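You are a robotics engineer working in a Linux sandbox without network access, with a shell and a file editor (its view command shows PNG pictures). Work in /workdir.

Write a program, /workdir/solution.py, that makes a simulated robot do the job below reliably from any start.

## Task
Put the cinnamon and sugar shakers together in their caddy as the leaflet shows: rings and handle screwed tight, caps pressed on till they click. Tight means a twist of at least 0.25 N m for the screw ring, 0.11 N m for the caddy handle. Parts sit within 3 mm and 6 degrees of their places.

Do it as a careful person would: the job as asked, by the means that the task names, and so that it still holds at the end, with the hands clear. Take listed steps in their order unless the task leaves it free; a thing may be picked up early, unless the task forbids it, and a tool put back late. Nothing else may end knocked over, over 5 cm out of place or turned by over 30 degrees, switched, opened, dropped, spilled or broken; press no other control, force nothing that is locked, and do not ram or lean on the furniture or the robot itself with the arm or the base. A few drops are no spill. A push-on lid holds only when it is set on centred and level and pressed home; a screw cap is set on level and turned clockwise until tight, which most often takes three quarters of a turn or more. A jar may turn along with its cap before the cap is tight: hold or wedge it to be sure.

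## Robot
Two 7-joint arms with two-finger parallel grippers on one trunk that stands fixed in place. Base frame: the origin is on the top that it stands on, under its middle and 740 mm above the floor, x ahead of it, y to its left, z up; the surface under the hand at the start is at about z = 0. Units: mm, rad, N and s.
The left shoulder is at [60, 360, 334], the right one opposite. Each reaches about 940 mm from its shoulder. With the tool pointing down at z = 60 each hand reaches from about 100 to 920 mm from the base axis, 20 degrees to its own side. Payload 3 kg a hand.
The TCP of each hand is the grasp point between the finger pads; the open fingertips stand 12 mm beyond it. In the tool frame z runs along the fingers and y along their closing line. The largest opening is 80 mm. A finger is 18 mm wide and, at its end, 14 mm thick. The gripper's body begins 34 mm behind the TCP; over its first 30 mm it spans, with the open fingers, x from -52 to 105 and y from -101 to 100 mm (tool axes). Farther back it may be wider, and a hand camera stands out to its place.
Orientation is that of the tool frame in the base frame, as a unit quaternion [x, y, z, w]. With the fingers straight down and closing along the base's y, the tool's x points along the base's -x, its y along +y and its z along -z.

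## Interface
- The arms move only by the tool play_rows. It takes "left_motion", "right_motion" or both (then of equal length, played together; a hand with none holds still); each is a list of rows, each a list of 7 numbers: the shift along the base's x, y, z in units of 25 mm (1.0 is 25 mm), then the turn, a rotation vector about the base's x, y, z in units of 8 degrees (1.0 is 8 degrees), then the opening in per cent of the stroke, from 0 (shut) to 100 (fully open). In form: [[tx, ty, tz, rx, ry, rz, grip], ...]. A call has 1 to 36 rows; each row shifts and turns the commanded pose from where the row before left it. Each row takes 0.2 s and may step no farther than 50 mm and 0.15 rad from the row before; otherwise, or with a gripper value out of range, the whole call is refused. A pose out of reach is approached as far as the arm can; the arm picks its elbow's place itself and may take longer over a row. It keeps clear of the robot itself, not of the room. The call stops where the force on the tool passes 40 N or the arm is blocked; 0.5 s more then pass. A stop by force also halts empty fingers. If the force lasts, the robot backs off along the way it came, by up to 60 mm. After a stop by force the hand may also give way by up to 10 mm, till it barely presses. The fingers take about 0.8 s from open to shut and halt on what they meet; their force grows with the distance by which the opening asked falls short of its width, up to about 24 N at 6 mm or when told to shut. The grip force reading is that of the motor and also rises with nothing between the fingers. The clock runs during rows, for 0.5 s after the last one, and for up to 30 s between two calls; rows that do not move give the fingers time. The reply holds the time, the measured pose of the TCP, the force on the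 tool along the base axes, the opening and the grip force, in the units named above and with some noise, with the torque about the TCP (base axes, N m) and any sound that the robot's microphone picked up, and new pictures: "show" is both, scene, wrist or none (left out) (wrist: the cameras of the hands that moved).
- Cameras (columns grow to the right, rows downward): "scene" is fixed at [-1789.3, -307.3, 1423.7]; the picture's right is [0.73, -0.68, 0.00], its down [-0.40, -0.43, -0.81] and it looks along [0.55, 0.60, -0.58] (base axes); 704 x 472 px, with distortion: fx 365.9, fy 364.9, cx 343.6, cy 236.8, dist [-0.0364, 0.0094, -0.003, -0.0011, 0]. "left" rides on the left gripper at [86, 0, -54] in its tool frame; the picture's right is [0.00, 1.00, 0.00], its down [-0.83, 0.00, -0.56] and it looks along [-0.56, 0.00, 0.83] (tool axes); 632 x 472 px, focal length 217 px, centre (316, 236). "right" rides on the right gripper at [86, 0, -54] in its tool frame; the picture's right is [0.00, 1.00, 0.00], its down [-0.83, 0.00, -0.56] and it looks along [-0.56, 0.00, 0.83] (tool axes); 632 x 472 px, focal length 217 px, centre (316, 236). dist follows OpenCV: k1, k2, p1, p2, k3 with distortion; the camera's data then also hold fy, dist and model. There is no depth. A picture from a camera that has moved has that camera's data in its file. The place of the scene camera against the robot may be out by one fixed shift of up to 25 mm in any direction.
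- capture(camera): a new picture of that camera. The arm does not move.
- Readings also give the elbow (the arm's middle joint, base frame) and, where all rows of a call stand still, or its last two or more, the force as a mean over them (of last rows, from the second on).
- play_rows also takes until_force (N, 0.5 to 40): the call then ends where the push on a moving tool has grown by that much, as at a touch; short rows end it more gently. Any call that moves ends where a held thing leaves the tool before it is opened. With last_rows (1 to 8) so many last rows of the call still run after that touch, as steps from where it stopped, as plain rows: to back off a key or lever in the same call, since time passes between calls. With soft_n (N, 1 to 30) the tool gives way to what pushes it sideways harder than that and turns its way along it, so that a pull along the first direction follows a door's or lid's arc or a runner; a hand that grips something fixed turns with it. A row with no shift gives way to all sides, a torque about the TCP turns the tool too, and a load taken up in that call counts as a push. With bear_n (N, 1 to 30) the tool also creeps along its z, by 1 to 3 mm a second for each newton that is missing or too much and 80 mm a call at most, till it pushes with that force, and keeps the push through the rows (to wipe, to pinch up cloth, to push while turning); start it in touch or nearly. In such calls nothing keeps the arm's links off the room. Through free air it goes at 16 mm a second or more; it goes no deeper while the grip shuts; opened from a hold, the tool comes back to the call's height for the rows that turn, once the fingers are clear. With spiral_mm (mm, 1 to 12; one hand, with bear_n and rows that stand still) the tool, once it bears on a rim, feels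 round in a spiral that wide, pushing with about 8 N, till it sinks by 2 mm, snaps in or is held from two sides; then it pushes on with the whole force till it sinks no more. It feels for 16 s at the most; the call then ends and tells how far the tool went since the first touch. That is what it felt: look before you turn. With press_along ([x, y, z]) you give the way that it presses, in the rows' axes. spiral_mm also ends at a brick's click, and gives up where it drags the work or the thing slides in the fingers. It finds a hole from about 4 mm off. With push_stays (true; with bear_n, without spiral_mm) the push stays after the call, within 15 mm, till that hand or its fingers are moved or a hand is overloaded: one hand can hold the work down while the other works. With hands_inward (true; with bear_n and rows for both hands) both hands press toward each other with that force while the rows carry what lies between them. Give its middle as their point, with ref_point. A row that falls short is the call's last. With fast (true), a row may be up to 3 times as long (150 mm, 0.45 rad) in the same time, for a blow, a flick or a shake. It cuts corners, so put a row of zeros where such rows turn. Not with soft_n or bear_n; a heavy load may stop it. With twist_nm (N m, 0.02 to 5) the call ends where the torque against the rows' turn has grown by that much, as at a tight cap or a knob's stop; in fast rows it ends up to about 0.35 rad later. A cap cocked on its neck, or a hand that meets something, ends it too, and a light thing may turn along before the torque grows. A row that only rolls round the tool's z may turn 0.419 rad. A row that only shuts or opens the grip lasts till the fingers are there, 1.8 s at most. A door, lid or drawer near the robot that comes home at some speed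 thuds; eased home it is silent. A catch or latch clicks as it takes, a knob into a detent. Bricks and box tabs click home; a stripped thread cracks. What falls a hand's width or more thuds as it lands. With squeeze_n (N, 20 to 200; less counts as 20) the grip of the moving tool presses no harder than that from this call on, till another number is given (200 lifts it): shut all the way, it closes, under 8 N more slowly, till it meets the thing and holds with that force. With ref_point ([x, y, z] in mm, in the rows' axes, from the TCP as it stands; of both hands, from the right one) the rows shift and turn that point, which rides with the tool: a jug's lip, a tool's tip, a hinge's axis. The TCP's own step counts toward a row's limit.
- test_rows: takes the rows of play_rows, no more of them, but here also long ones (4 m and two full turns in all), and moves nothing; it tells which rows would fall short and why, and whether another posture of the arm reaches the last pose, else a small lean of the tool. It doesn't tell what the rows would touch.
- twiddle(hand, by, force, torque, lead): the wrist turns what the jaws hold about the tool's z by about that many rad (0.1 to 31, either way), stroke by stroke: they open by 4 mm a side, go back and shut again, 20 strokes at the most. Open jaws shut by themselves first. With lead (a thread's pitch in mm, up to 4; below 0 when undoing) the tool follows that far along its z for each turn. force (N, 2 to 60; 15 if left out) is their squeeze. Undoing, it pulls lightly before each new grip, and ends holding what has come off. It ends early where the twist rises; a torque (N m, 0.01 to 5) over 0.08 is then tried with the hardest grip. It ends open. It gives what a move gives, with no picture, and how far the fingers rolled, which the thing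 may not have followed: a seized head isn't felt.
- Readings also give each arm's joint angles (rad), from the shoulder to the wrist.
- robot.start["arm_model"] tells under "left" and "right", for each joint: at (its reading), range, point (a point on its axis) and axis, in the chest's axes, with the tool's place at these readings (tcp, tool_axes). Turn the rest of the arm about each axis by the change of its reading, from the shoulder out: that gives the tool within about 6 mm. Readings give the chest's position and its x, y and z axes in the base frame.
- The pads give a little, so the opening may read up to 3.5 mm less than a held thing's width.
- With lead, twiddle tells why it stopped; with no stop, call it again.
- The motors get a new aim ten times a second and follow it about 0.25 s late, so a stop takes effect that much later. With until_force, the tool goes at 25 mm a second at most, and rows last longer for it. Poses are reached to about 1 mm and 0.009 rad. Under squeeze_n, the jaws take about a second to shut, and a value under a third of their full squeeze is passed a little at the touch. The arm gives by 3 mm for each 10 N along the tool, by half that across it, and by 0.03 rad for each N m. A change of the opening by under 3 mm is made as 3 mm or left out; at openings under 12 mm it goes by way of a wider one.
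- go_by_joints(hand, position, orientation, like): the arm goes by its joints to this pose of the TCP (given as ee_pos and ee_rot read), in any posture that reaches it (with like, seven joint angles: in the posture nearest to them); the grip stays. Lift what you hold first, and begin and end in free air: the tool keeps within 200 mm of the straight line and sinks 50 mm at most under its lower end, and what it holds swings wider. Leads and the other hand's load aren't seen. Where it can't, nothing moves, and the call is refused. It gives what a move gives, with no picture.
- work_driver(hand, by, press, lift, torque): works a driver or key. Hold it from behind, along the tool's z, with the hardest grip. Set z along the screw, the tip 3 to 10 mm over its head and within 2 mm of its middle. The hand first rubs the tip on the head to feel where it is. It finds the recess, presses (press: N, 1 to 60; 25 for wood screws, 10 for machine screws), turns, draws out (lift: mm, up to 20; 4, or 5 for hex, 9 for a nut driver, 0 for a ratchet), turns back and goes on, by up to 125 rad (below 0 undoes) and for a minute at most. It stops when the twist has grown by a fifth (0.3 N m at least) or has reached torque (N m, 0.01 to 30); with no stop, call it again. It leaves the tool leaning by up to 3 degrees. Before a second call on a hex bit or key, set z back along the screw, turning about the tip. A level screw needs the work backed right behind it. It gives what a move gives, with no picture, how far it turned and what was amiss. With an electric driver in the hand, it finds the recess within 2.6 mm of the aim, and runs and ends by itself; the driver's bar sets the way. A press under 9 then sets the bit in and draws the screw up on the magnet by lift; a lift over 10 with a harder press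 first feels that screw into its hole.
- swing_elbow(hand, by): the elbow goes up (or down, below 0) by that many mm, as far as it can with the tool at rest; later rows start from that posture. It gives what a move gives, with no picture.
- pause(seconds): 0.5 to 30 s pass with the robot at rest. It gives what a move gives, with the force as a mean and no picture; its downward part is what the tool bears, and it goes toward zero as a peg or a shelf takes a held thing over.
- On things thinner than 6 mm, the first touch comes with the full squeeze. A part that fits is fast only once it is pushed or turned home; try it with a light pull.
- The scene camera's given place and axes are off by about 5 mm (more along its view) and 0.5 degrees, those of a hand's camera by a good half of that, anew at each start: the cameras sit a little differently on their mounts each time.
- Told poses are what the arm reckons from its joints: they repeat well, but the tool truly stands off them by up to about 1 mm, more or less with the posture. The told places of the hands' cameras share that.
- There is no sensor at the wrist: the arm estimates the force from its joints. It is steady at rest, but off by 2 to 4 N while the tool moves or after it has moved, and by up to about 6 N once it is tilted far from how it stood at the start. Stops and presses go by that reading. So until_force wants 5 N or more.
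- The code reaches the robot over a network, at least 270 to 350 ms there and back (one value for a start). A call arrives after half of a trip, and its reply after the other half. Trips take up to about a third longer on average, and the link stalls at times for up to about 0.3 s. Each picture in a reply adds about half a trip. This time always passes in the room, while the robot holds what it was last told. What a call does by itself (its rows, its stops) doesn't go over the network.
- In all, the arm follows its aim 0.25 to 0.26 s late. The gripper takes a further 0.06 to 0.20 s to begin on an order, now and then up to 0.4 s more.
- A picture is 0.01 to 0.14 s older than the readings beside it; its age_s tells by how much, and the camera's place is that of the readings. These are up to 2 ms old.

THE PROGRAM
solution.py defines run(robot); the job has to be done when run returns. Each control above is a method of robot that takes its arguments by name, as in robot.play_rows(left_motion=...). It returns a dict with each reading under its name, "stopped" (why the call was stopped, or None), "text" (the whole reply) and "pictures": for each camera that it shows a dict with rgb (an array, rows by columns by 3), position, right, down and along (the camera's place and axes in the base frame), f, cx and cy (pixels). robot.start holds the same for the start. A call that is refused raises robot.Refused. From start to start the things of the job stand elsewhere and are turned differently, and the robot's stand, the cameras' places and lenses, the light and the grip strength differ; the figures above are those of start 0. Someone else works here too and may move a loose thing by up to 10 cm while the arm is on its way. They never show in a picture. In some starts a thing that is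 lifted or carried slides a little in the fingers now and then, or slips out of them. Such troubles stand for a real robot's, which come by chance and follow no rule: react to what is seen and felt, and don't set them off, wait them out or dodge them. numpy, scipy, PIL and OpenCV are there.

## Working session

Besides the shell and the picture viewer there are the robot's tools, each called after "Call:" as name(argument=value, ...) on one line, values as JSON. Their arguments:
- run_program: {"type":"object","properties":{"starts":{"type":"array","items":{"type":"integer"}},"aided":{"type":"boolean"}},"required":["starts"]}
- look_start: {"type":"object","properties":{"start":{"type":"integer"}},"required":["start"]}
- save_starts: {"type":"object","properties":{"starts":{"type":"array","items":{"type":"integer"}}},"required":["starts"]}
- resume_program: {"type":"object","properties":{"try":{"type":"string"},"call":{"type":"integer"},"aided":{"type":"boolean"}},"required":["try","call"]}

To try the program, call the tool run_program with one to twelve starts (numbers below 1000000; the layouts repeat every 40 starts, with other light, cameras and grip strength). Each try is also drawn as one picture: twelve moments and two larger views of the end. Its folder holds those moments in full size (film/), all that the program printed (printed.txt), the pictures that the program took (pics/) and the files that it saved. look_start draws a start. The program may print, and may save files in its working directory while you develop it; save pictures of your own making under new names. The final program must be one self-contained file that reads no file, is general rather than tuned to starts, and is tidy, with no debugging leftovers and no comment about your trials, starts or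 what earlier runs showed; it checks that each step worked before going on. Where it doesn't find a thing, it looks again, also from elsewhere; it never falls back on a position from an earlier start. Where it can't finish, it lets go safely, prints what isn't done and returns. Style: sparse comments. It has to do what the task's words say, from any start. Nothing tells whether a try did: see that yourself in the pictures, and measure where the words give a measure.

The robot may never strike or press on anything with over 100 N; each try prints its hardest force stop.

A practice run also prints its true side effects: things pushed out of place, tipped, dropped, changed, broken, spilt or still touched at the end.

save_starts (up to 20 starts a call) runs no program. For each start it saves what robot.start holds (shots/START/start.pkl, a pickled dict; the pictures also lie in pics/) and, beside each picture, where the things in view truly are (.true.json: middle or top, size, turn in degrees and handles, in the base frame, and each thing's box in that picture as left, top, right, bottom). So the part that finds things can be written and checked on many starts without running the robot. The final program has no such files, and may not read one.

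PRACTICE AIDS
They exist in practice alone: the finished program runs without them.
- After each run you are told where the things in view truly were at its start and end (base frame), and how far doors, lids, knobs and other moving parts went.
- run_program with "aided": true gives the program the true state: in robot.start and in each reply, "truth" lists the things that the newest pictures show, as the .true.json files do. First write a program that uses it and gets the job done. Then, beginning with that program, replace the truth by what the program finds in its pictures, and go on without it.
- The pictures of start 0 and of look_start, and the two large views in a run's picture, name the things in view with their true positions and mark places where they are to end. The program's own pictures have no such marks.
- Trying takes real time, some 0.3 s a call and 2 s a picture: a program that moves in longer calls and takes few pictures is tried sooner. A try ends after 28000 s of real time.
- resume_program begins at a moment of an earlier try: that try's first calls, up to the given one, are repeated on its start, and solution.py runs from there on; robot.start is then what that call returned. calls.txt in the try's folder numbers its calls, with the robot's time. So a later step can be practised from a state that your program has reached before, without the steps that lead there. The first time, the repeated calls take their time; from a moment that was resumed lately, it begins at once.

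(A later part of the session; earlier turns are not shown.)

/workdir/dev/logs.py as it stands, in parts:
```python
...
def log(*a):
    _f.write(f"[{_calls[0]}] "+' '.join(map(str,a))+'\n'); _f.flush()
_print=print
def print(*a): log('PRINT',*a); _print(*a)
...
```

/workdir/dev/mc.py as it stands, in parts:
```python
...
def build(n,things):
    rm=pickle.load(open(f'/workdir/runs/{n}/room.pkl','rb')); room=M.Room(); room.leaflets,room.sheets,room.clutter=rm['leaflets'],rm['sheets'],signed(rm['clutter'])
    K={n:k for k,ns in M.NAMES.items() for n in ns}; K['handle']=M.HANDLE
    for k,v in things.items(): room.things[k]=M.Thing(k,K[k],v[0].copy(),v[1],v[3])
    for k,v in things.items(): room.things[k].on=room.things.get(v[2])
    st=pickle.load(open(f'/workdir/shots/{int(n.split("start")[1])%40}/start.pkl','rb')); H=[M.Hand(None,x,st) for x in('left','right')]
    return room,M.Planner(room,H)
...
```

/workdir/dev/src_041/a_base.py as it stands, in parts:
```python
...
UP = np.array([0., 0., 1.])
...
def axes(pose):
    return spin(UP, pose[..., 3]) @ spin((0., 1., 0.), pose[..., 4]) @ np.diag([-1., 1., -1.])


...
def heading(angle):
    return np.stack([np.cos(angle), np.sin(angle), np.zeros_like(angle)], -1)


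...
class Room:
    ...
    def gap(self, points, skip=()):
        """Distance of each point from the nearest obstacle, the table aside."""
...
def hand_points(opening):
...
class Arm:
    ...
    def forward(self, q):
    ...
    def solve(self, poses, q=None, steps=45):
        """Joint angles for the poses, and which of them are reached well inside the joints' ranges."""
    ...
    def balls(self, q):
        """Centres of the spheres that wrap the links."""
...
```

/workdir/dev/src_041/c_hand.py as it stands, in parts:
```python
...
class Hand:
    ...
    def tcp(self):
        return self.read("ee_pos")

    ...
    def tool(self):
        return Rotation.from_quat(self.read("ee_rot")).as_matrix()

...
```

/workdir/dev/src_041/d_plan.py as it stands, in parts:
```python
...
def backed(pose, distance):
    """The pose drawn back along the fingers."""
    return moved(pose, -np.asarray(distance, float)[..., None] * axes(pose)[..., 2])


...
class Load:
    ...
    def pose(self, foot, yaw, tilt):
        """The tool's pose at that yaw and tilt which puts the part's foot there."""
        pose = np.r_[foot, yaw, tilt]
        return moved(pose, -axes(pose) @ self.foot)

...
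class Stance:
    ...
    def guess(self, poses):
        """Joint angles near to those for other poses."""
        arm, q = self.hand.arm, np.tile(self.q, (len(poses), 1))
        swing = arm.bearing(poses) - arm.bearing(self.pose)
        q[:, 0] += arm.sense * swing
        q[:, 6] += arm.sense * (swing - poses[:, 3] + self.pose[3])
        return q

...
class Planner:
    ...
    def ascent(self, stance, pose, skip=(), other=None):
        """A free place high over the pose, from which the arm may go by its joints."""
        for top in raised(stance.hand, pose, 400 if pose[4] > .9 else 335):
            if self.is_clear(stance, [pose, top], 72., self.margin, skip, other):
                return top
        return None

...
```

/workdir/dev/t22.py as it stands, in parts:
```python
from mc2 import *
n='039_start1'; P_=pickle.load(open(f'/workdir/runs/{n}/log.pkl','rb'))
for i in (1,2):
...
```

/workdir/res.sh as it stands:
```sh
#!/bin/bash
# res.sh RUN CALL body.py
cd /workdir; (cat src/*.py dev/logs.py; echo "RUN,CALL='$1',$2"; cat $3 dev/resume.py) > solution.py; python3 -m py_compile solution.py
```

```bash
cd /workdir; ls runs | tail -20; ls runs/042* | head -40; cat dev/logs.py; cat dev/lg.sh; cat dev/mc.py; cat dev/load.py; cat dev/resume.py; cat dev/b5.py
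```

```text
035_start128
035_start129
036_start129
037_start128
038_start128
039_start1
040_start3
041_start3
042_start130
042_start131
042_start132
042_start133
042_start134
042_start135
042_start136
042_start137
042_start138
042_start139
042_start140
042_start141
runs/042_start130:
calls.txt
film
film.png
log.pkl
log.txt
pics
printed.txt
room.pkl
solution.py

runs/042_start131:
calls.txt
film
film.png
log.pkl
log.txt
pics
printed.txt
room.pkl
solution.py

runs/042_start132:
calls.txt
film
film.png
log.pkl
log.txt
pics
printed.txt
room.pkl
solution.py

runs/042_start133:
calls.txt
film
film.png
log.pkl
log.txt
pics


import pickle, time, traceback
PICS=[]; _f=open('log.txt','w'); _calls=[0]; _J=[]
np.set_printoptions(precision=2,suppress=True,linewidth=200)
def log(*a):
    _f.write(f"[{_calls[0]}] "+' '.join(map(str,a))+'\n'); _f.flush()
_print=print
def print(*a): log('PRINT',*a); _print(*a)
class _Spy:
    def __init__(s,r): s.r=r; s.start=r.start; s.Refused=r.Refused
    def __getattr__(s,n):
        def f(**k):
            _calls[0]+=1
            try: r=getattr(s.r,n)(**k)
            except s.r.Refused as e: _calls[0]-=1; log('REFUSED',n,e); raise
            ex=[l for l in r['text'].splitlines() if l.startswith('heard')]
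            if n=='test_rows' and 'fall short' in r['text']: log('TEST',r['text'][:300])
            if n!='test_rows' and (r.get('stopped') or ex):
                h='left' if 'left_motion' in k or k.get('hand')=='left' else 'right'
                log('  ',n,h,r.get(h+'_ee_pos'),r.get(h+'_wrist_force'),(r.get('stopped') or '')[:110],ex)
            if k.get('spiral_mm'): log('SPIRAL',[l for l in r['text'].splitlines() if not l.startswith(("left_","right_","chest","head","time"))])
            if n=='capture':
                h=k['camera']; hd=next(x for x in _J[0].hands if x.side==h)
                fr=[f.name for f in traceback.extract_stack()]; nm=next(('survey' if n in('scan','pirouette') and 'survey' in fr else n for n in fr[::-1] if n in('scan','pirouette','overlook','spot','inspect')),'')
                PICS.append(dict(name=nm,call=_calls[0],hand=h,pic=r['pictures'][h],pose=(hd.tcp,hd.tool),opening=hd.opening,q=hd.q,truth=r.get('truth'),
                    load=hd.load and (hd.load.part.name,hd.load.foot.copy(),hd.load.axis.copy()),things={t.name:(t.pos.copy(),t.yaw,t.on and t.on.name,t.pitch) for t in _J[0].things.values()}))
            return r
        return f
def _trace(cls,name):
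    g=getattr(cls,name)
    def f(self,*a,**k):
        d=lambda x: x.name if isinstance(x,Thing) else f'{x.hand.side}:{x.pose[:3].round()} y{np.degrees(x.pose[3]):.0f} t{np.degrees(x.pose[4]):.0f}' if isinstance(x,Stance) else str(x) if isinstance(x,np.ndarray) and x.size==3 else ''
        log(name.upper(),*[d(x) for x in a],*[d(x) for x in k.values()]); return g(self,*a,**k)
    setattr(cls,name,f)
for _n in('drag_out','put_back','overlook','follow','bring','clear_for','tap_round','grasp','deliver','run_down','tighten','press','screw_handle','take_stance','recover'): _trace(Job,_n)
_K={'shaker caddy':CADDY,'handle holder':HOLDER,'caddy handle':HANDLE}
_seen=set()
def _compare(job,truth,force=None):
    for t in truth or []:
        k=_K.get(t['name']) or {'shaker':JAR,'sieve':SIEVE,'ring':RING,'cap':CAP}.get(t['name'].split()[-1])
        if not k: continue
        f=np.array([*t['centre'][:2],t['foot_top_z'][0]],float)
        c=[x for x in job.things.values() if x.kind is k and (k in(RING,CADDY,HOLDER,HANDLE) or x.name==t['name'])]
        if not c: continue
        x=min(c,key=lambda x:norm(x.pos-f)); e=x.pos-f; dy=np.degrees(wrap(x.yaw-rad(t['yaw']))) if k is CADDY else 0
        bad=norm(e[:2])>3.5 or abs(e[2])>2.5 or t['tilt']>3 or abs(dy)>3
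        key=(x.name,tuple(f),tuple(x.pos.round()))
        if x is force or (bad and key not in _seen): _seen.add(key); log('OFF' if bad else 'true',x.name,f,'err',e.round(1),'tilt',t['tilt'],'dyaw',round(dy))
def _after(name):
    g=getattr(Looker,name)
    def f(self,*a):
        r=g(self,*a)
        if name=='survey':
            for p in PICS: _compare(self,p['truth'])
            log('mounts',[h.mount*[1,1,1,57,57,57] for h in self.hands],'leaflets',np.array(self.room.leaflets)[:,:3].round(2).tolist())
        else:
            PICS[-1]['name']+=' '+(a[0].load.part.name if name=='inspect' else a[1].name); _compare(self,PICS[-1]['truth'],a[0].load.part if name=='inspect' else a[1])
        return r
    setattr(Looker,name,f)
for _n in('survey','spot','inspect'): _after(_n)
_init=Job.__init__
def _i(self,r): _J.append(self); _init(self,r)
Job.__init__=_i
_run=run
def run(robot):
    t=time.process_time()
    try: _run(_Spy(robot))
    except Exception: log(traceback.format_exc()); _print(traceback.format_exc()[-700:])
    finally:
        for p in PICS: p['pic']=dict(p['pic'],rgb=None,jpg=cv2.imencode('.jpg',p['pic']['rgb'],[1,97,cv2.IMWRITE_JPEG_SAMPLING_FACTOR,cv2.IMWRITE_JPEG_SAMPLING_FACTOR_444])[1])
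        J=_J[0]; pickle.dump(dict(leaflets=J.room.leaflets,sheets=J.room.sheets,clutter=np.float32(J.room.clutter),mounts=[h.mount for h in J.hands]),open('room.pkl','wb'))
        pickle.dump(PICS,open('log.pkl','wb')); log('cpu',time.process_time()-t)
#!/bin/bash
# lg.sh RUN from to : compact log
awk -v a=${2:-0} -v b=${3:-9999} '{n=substr($1,2)+0} n>=a && n<=b' /workdir/runs/$1/log.txt | sed -e 's/stopped in row \([0-9]*\) ([a-z]* hand): the /r\1 /' -e 's/; the commanded.*\[/ [/' -e 's/force on the tool changed by as much as was asked/touch/' -e 's/  */ /g' | cut -c1-${4:-170}
from t16 import *
import glob
from itertools import product,islice
def states(pat='03[35]_*',what='shaker'):
    for d in sorted(glob.glob('/workdir/runs/'+pat)):
        n=os.path.basename(d)
        if not os.path.exists(d+'/room.pkl') or n=='033_start16': continue
        P=pickle.load(open(d+'/log.pkl','rb')); seen=set()
        for i,p in enumerate(P):
            if p['name'].startswith('spot') and what in p['name'] and 'caddy' not in p['name'] and p['name'] not in seen:
                seen.add(p['name']); yield n,p['name'][5:],p['things']
def signed(c): return c if c.min()<0 else c-2*cv2.distanceTransform(np.uint8(c==0),cv2.DIST_L2,5)
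def build(n,things):
    rm=pickle.load(open(f'/workdir/runs/{n}/room.pkl','rb')); room=M.Room(); room.leaflets,room.sheets,room.clutter=rm['leaflets'],rm['sheets'],signed(rm['clutter'])
    K={n:k for k,ns in M.NAMES.items() for n in ns}; K['handle']=M.HANDLE
    for k,v in things.items(): room.things[k]=M.Thing(k,K[k],v[0].copy(),v[1],v[3])
    for k,v in things.items(): room.things[k].on=room.things.get(v[2])
    st=pickle.load(open(f'/workdir/shots/{int(n.split("start")[1])%40}/start.pkl','rb')); H=[M.Hand(None,x,st) for x in('left','right')]
    return room,M.Planner(room,H)
def scatter(room,t,rng,pitch,sigma=45):
    a,b=t.pos.copy(),room.things['caddy'].pos; t.on=None
    def put(p):
        x=t.laid(p,pitch); t.pos,t.pitch=x.pos,x.pitch; return room.gap(t.pos+t.outline(),[t]).min()>1
    while True:
        p=a+(b-a)*rng.uniform(0,.8)+np.r_[rng.normal(0,sigma,2),0]; t.yaw=rng.uniform(0,6.28)
        if put(p): break
    if t.kind is M.JAR and rng.random()<.6:
        d=M.heading(t.yaw+np.pi/2)*3
        for _ in range(rng.integers(10,50)):
            if not put(p+d): break
            p=p+d
        put(p)
def plan(P,part,choices):
    for k,goals in enumerate(choices):
      for pl in (P,P.thorough()):
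        for goal in goals[:6 if pl is P else 2]:
            for _,take,put in islice(pl.transfers(part,goal),16):
                way=pl.route(take,put,part,goal)
                if way and P.thorough().ascent(take,M.backed(take.pose,70.)) is not None: return k,pl is not P,take,put,goal
if __name__=='__main__':
    from collections import Counter
    rng=np.random.default_rng(int(sys.argv[1])); C=Counter(); J=M.Job.__new__(M.Job); bad=[]
    for n,name,things in states():
        for _ in range(2):
            room,P=build(n,things); t=room.things[name]; scatter(room,t,rng,np.pi/2); J.planner=P
            t0=time.time(); r=plan(P,t,J.goals(t,None,())); C[r and r[:2]]+=1
            if not r or r[0]: print(n,name[:5],t.middle.round(),round(np.degrees(t.yaw)),r and r[:2],round(time.time()-t0),flush=True); bad.append((n,name,things,t.pos,t.yaw,bool(r)))
    print(C); pickle.dump(bad,open(f'bad{sys.argv[1]}.pkl','wb'))
import sys,types,pickle,time,numpy as np,os
sys.path.insert(0,'/workdir/dev'); from layouts import *
M=types.ModuleType('M'); sys.modules['M']=M
for f in sorted(os.listdir('/workdir/src')):
    if f.endswith('.py'): exec(compile(open(f'/workdir/src/{f}').read(),f'/workdir/src/{f}','exec'),M.__dict__)
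def world(s):
    st=pickle.load(open(f'/workdir/shots/{s}/start.pkl','rb')); H=[M.Hand(None,x,st) for x in('left','right')]
    room=M.Room(); fill(M,room,layout(s)); return H,room,M.Planner(room,H)
np.set_printoptions(precision=2,suppress=True,linewidth=160)
M.log=lambda *a: None

def _restore(job,run,call):
    import os,re
    P=pickle.load(open(f'/workdir/runs/{run}/log.pkl','rb')); p=[p for p in P if p['call']<=call+1][-1]
    K={n:k for k,ns in NAMES.items() for n in ns}; K['handle']=HANDLE
    for n,v in p['things'].items(): job.things[n]=Thing(n,K[n],v[0].copy(),v[1],v[3] if len(v)>3 else 0.)
    for n,v in p['things'].items(): job.things[n].on=job.things.get(v[2])
    if os.path.exists(f'/workdir/runs/{run}/room.pkl'):
        R=pickle.load(open(f'/workdir/runs/{run}/room.pkl','rb')); job.room.leaflets,job.room.sheets,job.room.clutter=R['leaflets'],R['sheets'],R['clutter'] if R['clutter'].min()<0 else R['clutter']-2*cv2.distanceTransform(np.uint8(R['clutter']==0),cv2.DIST_L2,5)
        for h,m in zip(job.hands,R['mounts']): h.mount=m
    else:
        l=next(l for l in open(f'/workdir/runs/{run}/log.txt') if 'mounts' in l); a,b=l.split('mounts')[1].split('leaflets')
        for h,m in zip(job.hands,eval(a,{'array':np.array})): h.mount=m/[1,1,1,57,57,57]
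        for x,y,yaw in eval(b): job.room.add_leaflet(np.array([x,y,0])-137*heading(yaw),yaw)
    for h in job.hands: h.grip=h.opening
_init2=Job.__init__
def _i2(self,r):
    if 'arm_model' not in r.start:
        s=pickle.load(open(f'/workdir/shots/{int(RUN.split("start")[1])%40}/start.pkl','rb')); r.start=dict(s,**r.start)
    _init2(self,r); _restore(self,RUN,CALL)
Job.__init__=_i2
Job.assemble=_body
def _body(self):
    name,under,pos={'035_start129':('sugar shaker','caddy',[374,103,0]),'033_start1':('cinnamon shaker','caddy',[281.5,-219,0]),'035_start128':('handle','caddy',[167,228,0]),
      '029_start3':('white cap','second ring',[277,63,0])}[RUN]
    t=self.things[name]; t.pos=np.array(pos,float); t.on=None; self.lost.append(t)
    self.bring(t,self.seat(t,self.things[under]))
```

```bash
cd /workdir && tail -25 runs/042_start130/log.txt | cut -c1-260; tail -12 runs/042_start130/calls.txt | cut -c1-420; for s in 134 135 141; do tail -3 runs/042_start$s/log.txt | cut -c1-200; cat runs/042_start$s/printed.txt | tail -3; ls runs/042_start$s; done
```

```text
  File "solution.py", line 2056, in f
    log(name.upper(),*[d(x) for x in a],*[d(x) for x in k.values()]); return g(self,*a,**k)
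                                                                             ~^^^^^^^^^^^^^
  File "solution.py", line 1915, in tighten
    self.park(turner)
    ~~~~~~~~~^^^^^^^^
  File "solution.py", line 1394, in park
    hand.move(moved(hand.pose, 60 * UP), rest.pose)
    ~~~~~~~~~^^^^^^^^^^^^^^^^^^^^^^^^^^^^^^^^^^^^^^
  File "solution.py", line 857, in move
    stopped = self.play(self.rows(part), **options)["stopped"]
              ~~~~~~~~~^^^^^^^^^^^^^^^^^^^^^^^^^^^^
  File "solution.py", line 844, in play
    reply = self.robot.play_rows(**{f"{self.side}_motion": rows}, **options)
  File "solution.py", line 2037, in f
    try: r=getattr(s.r,n)(**k)
           ~~~~~~~~~~~~~~^^^^^
           ~~~~~~~~~~~~^^
Refused: row 1 steps farther than a row can; nothing moved

[351] cpu 114.702585675
340 762.5 s play_rows
341 763.6 s play_rows
342 765.7 s play_rows
343 771.2 s play_rows
344 772.3 s play_rows
345 773.4 s play_rows
346 774.4 s play_rows
347 775.7 s play_rows
348 777.0 s play_rows
349 778.7 s play_rows
350 781.2 s play_rows
351 784.1 s go_by_joints
[28] leaflets [np.float32(0.6594078), np.float32(0.41320208)]
[28] TAKE_STANCE right:[320. -30. 200.] y-34 t0  
[40] TAKE_STANCE left:[320.  60. 200.] y37 t0  
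calls.txt
film
film.png
log.txt
pics
printed.txt
solution.py
[54] found [180.53 238.35   0.  ] 0.71
[54] found [ 127.23 -108.85    0.  ] 0.7
[54] found [ 262.64 -284.82    0.  ] 0.69
calls.txt
film
film.png
log.txt
pics
printed.txt
solution.py
[28] leaflets [np.float32(0.4870736), np.float32(0.27230546)]
[28] TAKE_STANCE right:[320. -11. 200.] y-33 t0  
[40] TAKE_STANCE left:[320.  60. 200.] y37 t0  
calls.txt
film
film.png
log.txt
pics
printed.txt
solution.py
```

View /workdir/runs/042_start130/film.png

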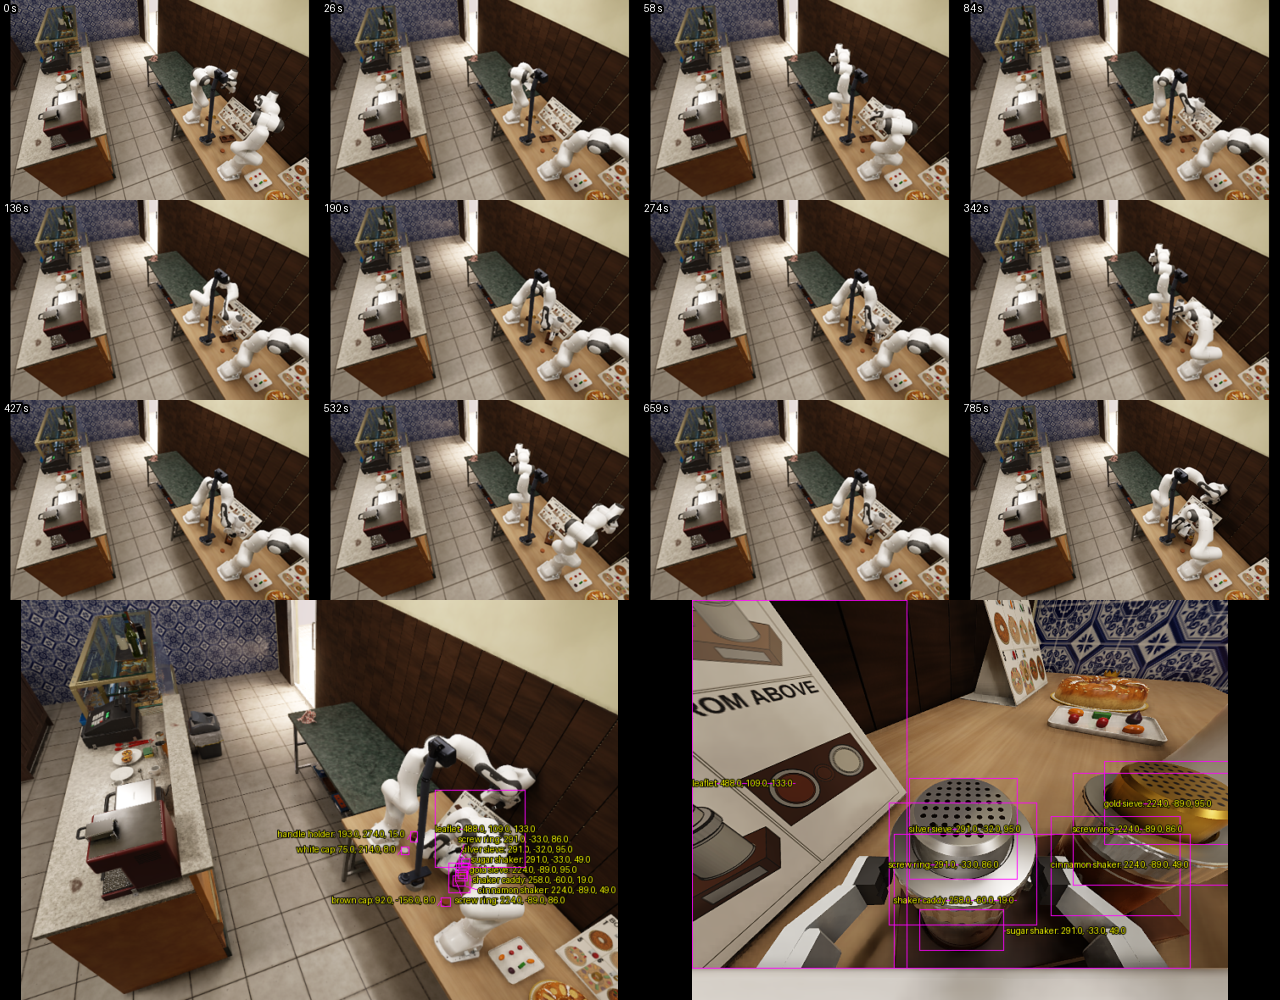

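```bash
cd /workdir && dev/lg.sh 042_start130 325 351 330 | grep -v '^ *File\|^   ' | tail -22; cat dev/t16.py | head -30
```

```text
[329] TIGHTEN second ring
[329] TAKE_STANCE right:[288. -27. 60.] y122 t83 
[334] TAKE_STANCE left:[291. -32. 96.] y-217 t-35 right:[288. -27. 60.] y122 t83
[343] play_rows left [291.3, -31.5, 96.2] [-1.8, 1.6, -2.1] r13 torque grew by the amount asked []
[343] turn 12.3 [ 0.02 -0.1 ] True
[344] more [0.27 0.14]
[345] more [0.56 0.43]
[346] more [0.62 0.54]
[347] released [0.62 0.62]
[351] go_by_joints left [513.1, 138.0, 305.0] [-2.8, 1.2, -0.8] stopped (left hand): the force on the tool passed its limit at 142 N (the readings are from after the stop); t []
[351] REFUSED play_rows row 1 steps farther than a row can; nothing moved
[351] Traceback (most recent call last):
[351] cpu 114.702585675
import sys; from vis import *
def restore(name,i,R=None):
    R=R or Run(name); rm=pickle.load(open(f'/workdir/runs/{name}/room.pkl','rb'))
    for h,m in zip(R.hands.values(),rm['mounts']): h.mount=m
    room=M.Room(); room.leaflets,room.sheets,room.clutter=rm['leaflets'],rm['sheets'],rm['clutter']
    K={n:k for k,ns in M.NAMES.items() for n in ns}; K['handle']=M.HANDLE; p=R.P[i]
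    for n,v in p['things'].items(): room.things[n]=M.Thing(n,K[n],v[0].copy(),v[1],v[3])
    for n,v in p['things'].items(): room.things[n].on=room.things.get(v[2])
    return R,room
if __name__=='__main__':
    name,part=sys.argv[1],sys.argv[2]; M.log=print; ims=[]
    for i in eval(sys.argv[3]):
        R,room=restore(name,i); v=R.view(i); t=room.things[part]
        print(i,R.P[i]['name'],R.P[i]['call'],[(x['centre'],x['yaw'],x['tilt']) for x in R.P[i]['truth'] if x['name']==part])
        t0=time.time(); m=M.seek(v,t,room,t.middle,t.kind.rests); print(m and (m.middle,np.degrees([m.yaw,m.pitch])),time.time()-t0)
        ims.append(draw(v,[m] if m else []))
    show(ims,2)
```

```bash
cd /workdir/dev && cat > t24.py <<'E'
from mc import *
n='042_start130'
P_=pickle.load(open(f'/workdir/runs/{n}/log.pkl','rb'))
room,P=build(n,P_[-1]['things'])
print(room.leaflets)
L=P.hands[0]; pose=np.array([291,-32,96,np.radians(-217-12),np.radians(-35)])
q,ok=L.arm.solve(pose[None]); st=M.Stance(L,pose,q[0]); print(q,ok)
R=P.hands[1]; hp=np.array([288,-27,60,np.radians(122),np.radians(83)]); hold=M.Stance(R,hp,R.arm.solve(hp[None])[0][0])
b=M.backed(pose,70.); top=P.ascent(st,b,other=hold); print(top)
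q0=L.arm.solve(top[None],st.guess(top[None]))[0][0]; rest=P.parked[L]
print(np.degrees([L.arm.bearing(top),L.arm.bearing(rest.pose)]))
bearing=(L.arm.bearing(top)+L.arm.bearing(rest.pose))/2
via=np.r_[L.arm.base+440*M.heading(bearing)+400*M.UP,bearing-L.arm.sense*(q0[6]+rest.q[6])/2,0]
q1=L.arm.solve(via[None])[0][0]
qs=np.linspace(q0,q1,15); tcp,tool,_,_=L.arm.forward(qs)
pts=M.hand_points(68.)@tool.swapaxes(1,2)+tcp[:,None]
print(np.c_[tcp,room.gap(pts).min(1),(room.gap(L.arm.balls(qs))-M.Arm.RADII)[:,4:].min(1)])
print(q0,q1)
E
python3 t24.py; grep -A14 "^351" ../runs/042_start130/calls.txt | head; python3 - <<'E'
import pickle
P=pickle.load(open('/workdir/runs/042_start130/log.pkl','rb'))
print([t for t in P[3]['truth'] if 'leaf' in t['name']])
E
```

```text
[(np.float64(506.47867363856915), np.float64(83.94033675642916), np.float64(0.08726646259971647), 139, 212, 0, 267, 0.51), (np.float64(565.0), np.float64(-786.0), np.float64(0.0), 139, 212, 0, 267, 0.51)]
[[ 0.78  0.46  0.23  2.08 -0.01  1.22 -2.97]] [ True]
[317.34 -62.3  335.    -4.    -0.61]
[-58.66  64.75]
[[317.34 -62.3  335.   125.51 177.52]
 [346.37 -39.77 338.74  90.98 179.15]
 [373.65 -14.92 342.82  73.01 173.47]
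 [398.94  12.11 347.21  73.08 161.48]
 [422.    41.12 351.85  87.01 141.67]
 [442.61  71.9  356.7   87.4  125.16]
 [460.59 104.21 361.7   75.19 112.08]
 [475.8  137.77 366.79  74.9  102.54]
 [488.11 172.32 371.91  82.4   96.6 ]
 [497.46 207.55 377.    75.97  94.28]
 [503.79 243.17 382.01  67.61  95.55]
 [507.1  278.87 386.87  65.89 100.34]
 [507.43 314.35 391.52  69.15 108.54]
 [504.86 349.31 395.91  77.22 120.  ]
 [499.48 383.48 400.    85.54 134.52]]
[ 0.64  0.25  0.39  1.73  0.02  1.79 -2.95] [-0.05 -0.37 -0.    2.28 -0.    1.23 -1.47]
351 784.1 s go_by_joints
[{'name': 'leaflet', 'centre': [466.0, 85.0, 133.0], 'size': [420.0, 193.0, 265.0], 'yaw': -85.0, 'tilt': 0, 'foot_top_z': [0.0, 265.0]}, {'name': 'leaflet', 'centre': [523.0, -780.0, 133.0], 'size': [420.0, 193.0, 265.0], 'yaw': -90.0, 'tilt': 0, 'foot_top_z': [0.0, 265.0]}]
```

```bash
cd /workdir && grep -n "TAP_ROUND" runs/042_start1*/log.txt runs/03*/log.txt | head; n=$(grep "TAP_ROUND" runs/042_start131/log.txt | head -1 | sed 's/\[\([0-9]*\)\].*/\1/'); dev/lg.sh 042_start131 $((n-14)) $((n+30)) 230; echo; grep -h -A6 "DELIVER handle" runs/042_start13[389]/log.txt runs/042_start140/log.txt | grep -v pinpoint | cut -c1-170;  grep -h -B3 "SCREW_HANDLE" runs/042_start13[389]/log.txt | cut -c1-170
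```

```text
runs/042_start131/log.txt:292:[402] TAP_ROUND  handle 
runs/042_start138/log.txt:274:[426] TAP_ROUND  handle 
runs/042_start139/log.txt:258:[411] TAP_ROUND  handle 
runs/042_start140/log.txt:303:[441] TAP_ROUND  handle 
runs/042_start140/log.txt:346:[484] TAP_ROUND  handle 
runs/030_start0/log.txt:17:[19] TAP_ROUND  handle 
runs/035_start120/log.txt:273:[400] TAP_ROUND  handle 
runs/035_start121/log.txt:321:[464] TAP_ROUND  handle 
runs/035_start122/log.txt:270:[400] TAP_ROUND  handle 
runs/035_start124/log.txt:269:[402] TAP_ROUND  handle 
[390] GRASP handle left:[165. 593. 117.] y66 t30
[391] pinpoint? handle [164.76 593.36 5. ]
[391] pinpoint handle 0.7 [164.52 593.45 5. ]
[391] true handle [165. 594. 5.] err [-0.5 -0.5 0. ] tilt 0 dyaw 0
[394] DELIVER handle left:[339. 121. 142.] y-40 t30 handle 
[398] load handle 0.33 [-0. 0.]
[398] pinpoint? caddy [339.47 121.47 0. ]
[398] pinpoint caddy 0.7 [339.4 121.71 -0. ]
[398] true handle [370. 94. 142.] err [-0.4 1.4 0.5] tilt 3 dyaw 0
[401] play_rows left [339.7, 121.7, 149.6] [0.8, 0.3, 0.7] r7 touch []
[401] touch [0.21 0.06 7.3 ]
[402] play_rows left [339.9, 121.5, 149.6] [1.2, 0.2, 0.8] r3 touch []
[402] touch [ 0.41 -0.14 7.3 ]
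[402] TAP_ROUND handle 
[404] play_rows left [340.0, 121.6, 149.6] [0.6, 0.9, -0.7] r5 touch []
[404] touch [-0.59 -0.04 8. ]
[406] play_rows left [340.0, 122.5, 149.5] [-0.9, 0.0, 0.4] r4 touch []
[406] touch [-0.04 -0.09 7.9 ]
[408] play_rows left [339.2, 123.0, 149.8] [1.0, 0.8, 0.0] r4 touch []
[408] touch [0.26 0.41 8.2 ]
[410] play_rows left [338.8, 121.8, 149.6] [1.5, 1.7, 0.1] r5 touch []
[410] touch [0.41 0.16 8. ]
[412] play_rows left [338.6, 120.6, 149.6] [1.8, 0.8, -0.9] r5 touch []
[412] touch [-0.34 -0.09 8. ]
[414] play_rows left [339.6, 122.2, 141.5] [-1.0, 0.8, -2.0] r9 force on the tool passed its limit at 85 N (the readings are from after the []
[414] touch [-0.44 1.51 -0.1 ]
[417] pinpoint? handle [339.4 121.71 30. ]
[417] pinpoint handle 0.64 [340.82 120.64 30. ]
[417] true handle [340. 120. 30.] err [0.8 0.6 0. ] tilt 0 dyaw 0
[417] SCREW_HANDLE handle
[417] TAKE_STANCE left:[341. 121. 161.] y-85 t0 
[422] pinpoint? handle [340.82 120.64 30. ]
[422] pinpoint handle 0.53 [341.08 119.64 30. ]
[422] true handle [340. 120. 30.] err [ 1.1 -0.4 0. ] tilt 0 dyaw 0
[425] twiddle [340.4 120.5 156.3] [ 0.88 -0.19 -0.19 2.82 -0.06 0.51 -3.38] 44.1 ['stops so far: 1, the hardest at 85 N', 'fingers rolled: 18.326', 'strokes: 7']
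[426] twiddle left [339.3, 121.2, 154.8] [-1.1, -0.1, -1.8] the twist at the wrist rose to the torque asked for []
[426] twiddle [339.3 121.2 154.8] [ 0.52 -0.18 0.2 2.82 0.07 0.52 -0.67] 44.1 ['stops so far: 1, the hardest at 85 N', 'fingers rolled: 6.353', 'strokes: 5', 'stopped: the twist at the wrist rose to the torque asked for']
[430] more 0.09 [-5.8 0.5 10.2]
[431] more 0.13 [-4.7 1.8 10.2]
[432] more 0.3 [-3.8 3.3 8.5]

[393] DELIVER handle right:[380. -80. 142.] y11 t0 handle 
[396] load handle 0.66 [-0.01 -0.03]
[396] true handle [420. -72. 143.] err [-0.2 -0.8 -0.1] tilt 0 dyaw 0
[399]    play_rows right [378.8, -80.8, 142.1] [-1.2, -0.1, -0.4] stopped in row 11 (right hand): the force on the tool changed by as much as was asked; the commanded pos
[399] touch [-0.44 -0.52  0.1 ]
--
[418] DELIVER handle right:[ 420. -220.  142.] y-9 t0 handle 
[422] load handle 0.59 [0.01 1.06]
[422] true handle [ 459. -226.  144.] err [ 0.6 -0.1  0.7] tilt 0 dyaw 0
[425]    play_rows right [421.5, -222.0, 149.0] [-1.3, 1.9, -0.3] stopped in row 6 (right hand): the force on the tool changed by as much as was asked; the commanded pose
[425] touch [ 1.34 -0.08  8.76]
--
[404] DELIVER handle right:[294. -18. 142.] y146 t0 handle 
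[407] load handle 0.54 [-0.02  0.45]
[407] true handle [261.   5. 144.] err [-0.7  0.1 -0.5] tilt 0 dyaw 0
[410]    play_rows right [294.1, -19.4, 149.9] [-1.4, -1.5, 1.1] stopped in row 7 (right hand): the force on the tool changed by as much as was asked; the commanded pose 
[410] touch [0.13 0.45 7.85]
--
[434] DELIVER handle right:[363.  19. 142.] y-9 t15 handle 
[437] load handle 0.64 [0.02 0.53]
[437] true handle [402.  14. 143.] err [0.3 0.3 0.8] tilt 0 dyaw 0
[440]    play_rows right [364.6, 19.1, 149.3] [-0.1, -0.7, 2.7] stopped in row 6 (right hand): the force on the tool changed by as much as was asked; the commanded pose n
[440] touch [0.91 0.36 8.53]
--
[477] DELIVER handle right:[363.  19. 142.] y36 t0 handle 
[480] load handle 0.64 [ 0.01 -0.44]
[480] OFF caddy [359.  22.   0.] err [ 3.6 -0.7 -0. ] tilt 0 dyaw -2
[480] true handle [395.  43. 144.] err [ 1.2  0.7 -0.8] tilt 1 dyaw 0
[483]    play_rows right [363.0, 21.6, 149.3] [-0.1, 0.1, 1.5] stopped in row 6 (right hand): the force on the tool changed by as much as was asked; the commanded pose no
[402] pinpoint? handle [379.1  -80.31  30.  ]
[402] pinpoint handle 0.68 [379.29 -80.41  30.  ]
[402] true handle [379. -80.  30.] err [ 0.3 -0.4  0. ] tilt 0 dyaw 0
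[402] SCREW_HANDLE handle
--
[433] pinpoint? handle [ 420.05 -221.9    30.  ]
[433] pinpoint handle 0.67 [ 418.12 -221.3    30.  ]
[433] true handle [ 417. -221.   30.] err [ 1.1 -0.3  0. ] tilt 0 dyaw 0
[433] SCREW_HANDLE handle
--
[418] pinpoint? handle [293.05 -19.21  30.  ]
[418] pinpoint handle 0.72 [292.67 -17.64  30.  ]
[418] true handle [293. -18.  30.] err [-0.3  0.4  0. ] tilt 0 dyaw 0
[418] SCREW_HANDLE handle
```

```bash
cd /workdir && cat > dev/b6.py <<'E'
def _body(self):
    L,R=self.hands
    _print('q',L.q,'pose',L.pose,'right',R.q,R.pose)
    rest=self.planner.parked[L]; arm=L.arm
    start, end = arm.bearing(L.pose), arm.bearing(rest.pose)
    bearing=(start+end)/2
    via = np.r_[arm.base + 440 * heading(bearing) + 400 * UP, bearing - arm.sense * (rest.q[6] + L.q[6]) / 2, 0]
    q1=arm.solve(via[None])[0][0]
    qs=np.linspace(L.q,q1,15); tcp,tool,_,_=arm.forward(qs)
    pts=hand_points(68.)@tool.swapaxes(1,2)+tcp[:,None]
    _print(np.c_[tcp,self.room.gap(pts).min(1),np.degrees(np.arccos(-tool[:,2,2]))]); _print(q1)
    r=self.robot.go_by_joints(hand='left', position=via[:3].tolist(), like=q1.tolist(), orientation=Rotation.from_matrix(axes(via)).as_quat().tolist())
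    _print(r['text'])
    raise SystemExit
E
./res.sh 042_start130 350 dev/b6.py
```

```text
(no output)
```

```bash
cd /workdir && dev/lg.sh 042_start140 436 500 150 | grep -v "play_rows.*touch \[\]" | head -70
```

```text
[437] load handle 0.64 [0.02 0.53]
[437] pinpoint? caddy [362.75 20.36 0. ]
[437] pinpoint caddy 0.66 [363.49 18.77 0. ]
[437] true handle [402. 14. 143.] err [0.3 0.3 0.8] tilt 0 dyaw 0
[440] touch [0.91 0.36 8.53]
[441] touch [0.71 0.16 8.43]
[441] TAP_ROUND handle 
[443] touch [-0.49 0.16 8.2 ]
[445] touch [ 0.76 -0.39 8. ]
[447] touch [-0.64 0.41 8. ]
[449] touch [0.21 0.16 7.9 ]
[451] touch [0.16 0.22 7.7 ]
[453] touch [-0.54 -0.58 7.9 ]
[455] touch [0.21 0.26 7.6 ]
[457] touch [-0.4 -0.34 7.8 ]
[459] touch [0.21 0.36 7.7 ]
[461] touch [-0.39 -0.34 7.9 ]
[463] touch [1.01 0.26 7.5 ]
[465] touch [-1.38 -0.14 -0.2 ]
[468] pinpoint? handle [363.49 18.77 30. ]
[468] pinpoint handle 0.59 [359.65 20.05 30. ]
[468] true handle [359. 20. 30.] err [0.6 0. 0. ] tilt 0 dyaw 0
[468] TAKE_STANCE right:[360. 20. 142.] y37 t0 
[473] GRASP handle right:[360. 20. 142.] y37 t0
[474] pinpoint? handle [359.65 20.05 30. ]
[474] pinpoint handle 0.67 [359.86 20.81 30. ]
[474] true handle [359. 20. 30.] err [0.9 0.8 0. ] tilt 0 dyaw 0
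[477] DELIVER handle right:[363. 19. 142.] y36 t0 handle 
[480] load handle 0.64 [ 0.01 -0.44]
[480] pinpoint? caddy [363.49 18.77 0. ]
[480] pinpoint caddy 0.56 [362.62 21.32 -0. ]
[480] OFF caddy [359. 22. 0.] err [ 3.6 -0.7 -0. ] tilt 0 dyaw -2
[480] true handle [395. 43. 144.] err [ 1.2 0.7 -0.8] tilt 1 dyaw 0
[483] touch [0.71 0.52 8. ]
[484] touch [1.01 0.22 7.9 ]
[484] TAP_ROUND handle 
[486] touch [-0.49 -0.28 7.9 ]
[488] touch [0.06 0.66 7.9 ]
[490] touch [ 0.16 -0.54 8. ]
[492] touch [-0.59 0.32 7.9 ]
[494] touch [0.56 0.27 7.7 ]
[496] touch [-0.44 -0.33 7.9 ]
[498] touch [ 0.71 -0.08 7.6 ]
[500] touch [-0.69 0.52 7.5 ]
```

Call:
resume_program(try="042_start130", call=350, aided=true)

```text
start 130: the program ran to its end; ended at 784 s after 1 calls; force stops 1, the hardest at 53 N; side effects: none; picture: runs/043_start130/film.png
truly, at the start (base frame, mm): shaker caddy middle [238.0, -55.0, 19.0], turned -13.0 degrees; cinnamon shaker middle [373.0, -289.0, 41.0], turned 109.0 degrees; gold sieve middle [289.0, 268.0, 12.0], turned -155.0 degrees; sugar shaker middle [245.0, 60.0, 41.0], turned -79.0 degrees; silver sieve middle [275.0, 186.0, 12.0], turned -141.0 degrees; brown cap middle [92.0, -156.0, 8.0], turned 67.0 degrees; white cap middle [75.0, 214.0, 8.0], turned 1.0 degrees; leaflet middle [466.0, 85.0, 133.0], turned -85.0 degrees; handle holder middle [193.0, 274.0, 15.0], turned -53.0 degrees
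truly, at the end (base frame, mm): shaker caddy middle [258.0, -60.0, 19.0], turned 40.0 degrees; cinnamon shaker middle [224.0, -89.0, 49.0], turned -73.0 degrees; gold sieve middle [224.0, -89.0, 95.0], turned 18.0 degrees; sugar shaker middle [291.0, -33.0, 49.0], turned 91.0 degrees; silver sieve middle [291.0, -32.0, 95.0], turned 29.0 degrees; screw ring middle [224.0, -89.0, 86.0], turned -91.0 degrees; brown cap middle [92.0, -156.0, 8.0], turned 67.0 degrees; screw ring middle [291.0, -33.0, 86.0], turned 174.0 degrees; white cap middle [75.0, 214.0, 8.0], turned 1.0 degrees; leaflet middle [485.0, 101.0, 133.0], turned -83.0 degrees; handle holder middle [193.0, 274.0, 15.0], turned -53.0 degrees
q [-0.1   1.06  1.64  1.66 -0.64  2.05 -2.37] pose [315.4  -63.6  335.9   -4.06  -0.61] right [ 1.19  0.81  0.16  1.96 -0.84  1.79 -0.2 ] [288.5  -27.7   59.8    2.11   1.45]
[[315.73 -63.46 335.59 125.79  34.88]
 [317.78 -55.39 307.58 110.37  37.03]
 [326.48 -41.36 282.2   82.57  39.07]
 [340.89 -21.89 261.06  52.19  40.72]
 [359.78   2.44 245.38  20.42  41.74]
 [381.74  30.99 236.03  -9.64  41.96]
 [405.29  63.11 233.44 -17.41  41.23]
 [428.94  98.18 237.68 -18.54  39.47]
 [451.25 135.61 248.44 -27.41  36.65]
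 [470.95 174.83 265.12 -18.53  32.78]
 [486.92 215.37 286.84   4.44  27.9 ]
 [498.27 256.78 312.5   36.39  22.08]
 [504.37 298.66 340.84  59.35  15.42]
 [504.81 340.65 370.49  69.46   8.02]
 [499.49 382.39 400.    88.36   0.  ]]
[-0.05 -0.37  0.    2.28  0.    1.23 -1.18]
time: 784.2
left_ee_pos: [513.2, 140.1, 304.9]
left_ee_rot: [0.806, 0.555, -0.062, -0.196]
left_wrist_force: [-2.1, 1.2, -1.0]
left_ft_torque: [0.0, -0.08, -0.16]
left_opening: 68.0
left_gripper_force: 0.1
left_joint angles: [-0.147, 0.178, 0.665, 1.909, -0.161, 1.506, -1.36]
left_elbow: [186.1, 327.0, 633.0]
right_ee_pos: [288.4, -27.5, 59.8]
right_ee_rot: [0.652, -0.367, 0.577, 0.326]
right_wrist_force: [1.1, 2.6, -1.8]
right_ft_torque: [-0.45, -0.26, -0.33]
right_opening: 76.0
right_gripper_force: 0.0
right_joint angles: [1.192, 0.806, 0.164, 1.962, -0.841, 1.796, -0.201]
right_elbow: [153.0, -91.0, 494.0]
chest position: [0.1, -0.0, 333.9]
chest axes: [[1.0, 0.0002, 0.0], [-0.0002, 1.0, 0.0], [0.0, 0.0, 1.0]]
stops so far: 1, the hardest at 53 N
stopped (left hand): the force on the tool passed its limit at 53 N (the readings are from after the stop); the commanded pose is now the measured one
```

```bash
cd /workdir && cat dev/chart.py; grep -n "TIGHTEN\|TEST\|PRINT\|BRING caddy\|DELIVER caddy" runs/042_start13[27]/log.txt | cut -c1-330 | head -30
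```

```text
# chart.py RUN... : bare chart + leaflets + clutter
import sys; from vis import *
ims=[]; M.log=print
for name in sys.argv[1:]:
    R=Run(name); room=pickle.load(open(f'/workdir/runs/{name}/room.pkl','rb'))
    for h,m in zip(R.hands.values(),room['mounts']): h.mount=m
    V=R.survey(); T=true_things(R.truth)
    bare=M.bare_table(V[:10],T); L=M.find_leaflets(bare)
    acc=0;W=1e-9
    for v in V:
        px=v.project(M.Room.CHART); w=M.lookup(v.clear,px)*(300/M.norm(M.Room.CHART-v.position,axis=-1))**6
        acc=acc+M.lookup(np.float32(v.rgb),px)*w[...,None]; W=W+w
    top=np.uint8(acc/W[...,None])[...,::-1].copy(); b=cv2.cvtColor(np.uint8(bare*255),cv2.COLOR_GRAY2BGR)
    b[room['clutter']<1]=(0,0,200)
    for f,y in L:
        e=[((f+s*210*M.heading(y+np.pi/2)-M.Room.CORNER)/2)[1::-1].astype(int) for s in(-1,1)]
        cv2.line(b,tuple(e[0]),tuple(e[1]),(0,255,0),2)
    print(name,[(f,round(np.degrees(y))) for f,y in L])
    ims.append(cv2.resize(np.hstack([top[::-1,::-1],b[::-1,::-1]]),None,fx=.75,fy=.75,interpolation=cv2.INTER_AREA))
show(ims,1)
runs/042_start132/log.txt:33:[54] BRING caddy caddy
runs/042_start132/log.txt:53:[75] DELIVER caddy left:[ 340. -100.   24.] y-130 t0 caddy 
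runs/042_start132/log.txt:183:[271] TIGHTEN first ring
runs/042_start132/log.txt:191:[294] TIGHTEN second ring
runs/042_start132/log.txt:192:[294] PRINT Trying again: no room for both hands at the shaker
runs/042_start132/log.txt:194:[296] TIGHTEN second ring
runs/042_start132/log.txt:195:[296] PRINT Trying again: no room for both hands at the shaker
runs/042_start132/log.txt:197:[298] TIGHTEN second ring
runs/042_start132/log.txt:198:[298] PRINT Not finished: no room for both hands at the shaker
runs/042_start137/log.txt:34:[55] BRING caddy caddy
runs/042_start137/log.txt:40:[64] DELIVER caddy left:[460. 280.  24.] y-190 t0 caddy 
runs/042_start137/log.txt:226:[280] TIGHTEN first ring
runs/042_start137/log.txt:228:[285] TEST right hand would fall short: row 1, 2, 3 (row 1: the arm would meet the other arm; short by 114.0 mm and 0.0 rad; another posture of the arm reaches the last pose)
runs/042_start137/log.txt:229:[285] PRINT Trying again: no room for both hands at the shaker
runs/042_start137/log.txt:231:[285] TIGHTEN first ring
runs/042_start137/log.txt:233:[287] TEST right hand would fall short: row 1, 2, 3 (row 1: the arm would meet the other arm; short by 115.0 mm and 0.0 rad; another posture of the arm reaches the last pose)
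runs/042_start137/log.txt:234:[287] PRINT Trying again: no room for both hands at the shaker
runs/042_start137/log.txt:236:[287] TIGHTEN first ring
runs/042_start137/log.txt:238:[289] TEST right hand would fall short: row 1, 2, 3 (row 1: the arm would meet the other arm; short by 115.0 mm and 0.0 rad; another posture of the arm reaches the last pose)
runs/042_start137/log.txt:239:[289] PRINT Not finished: no room for both hands at the shaker
```

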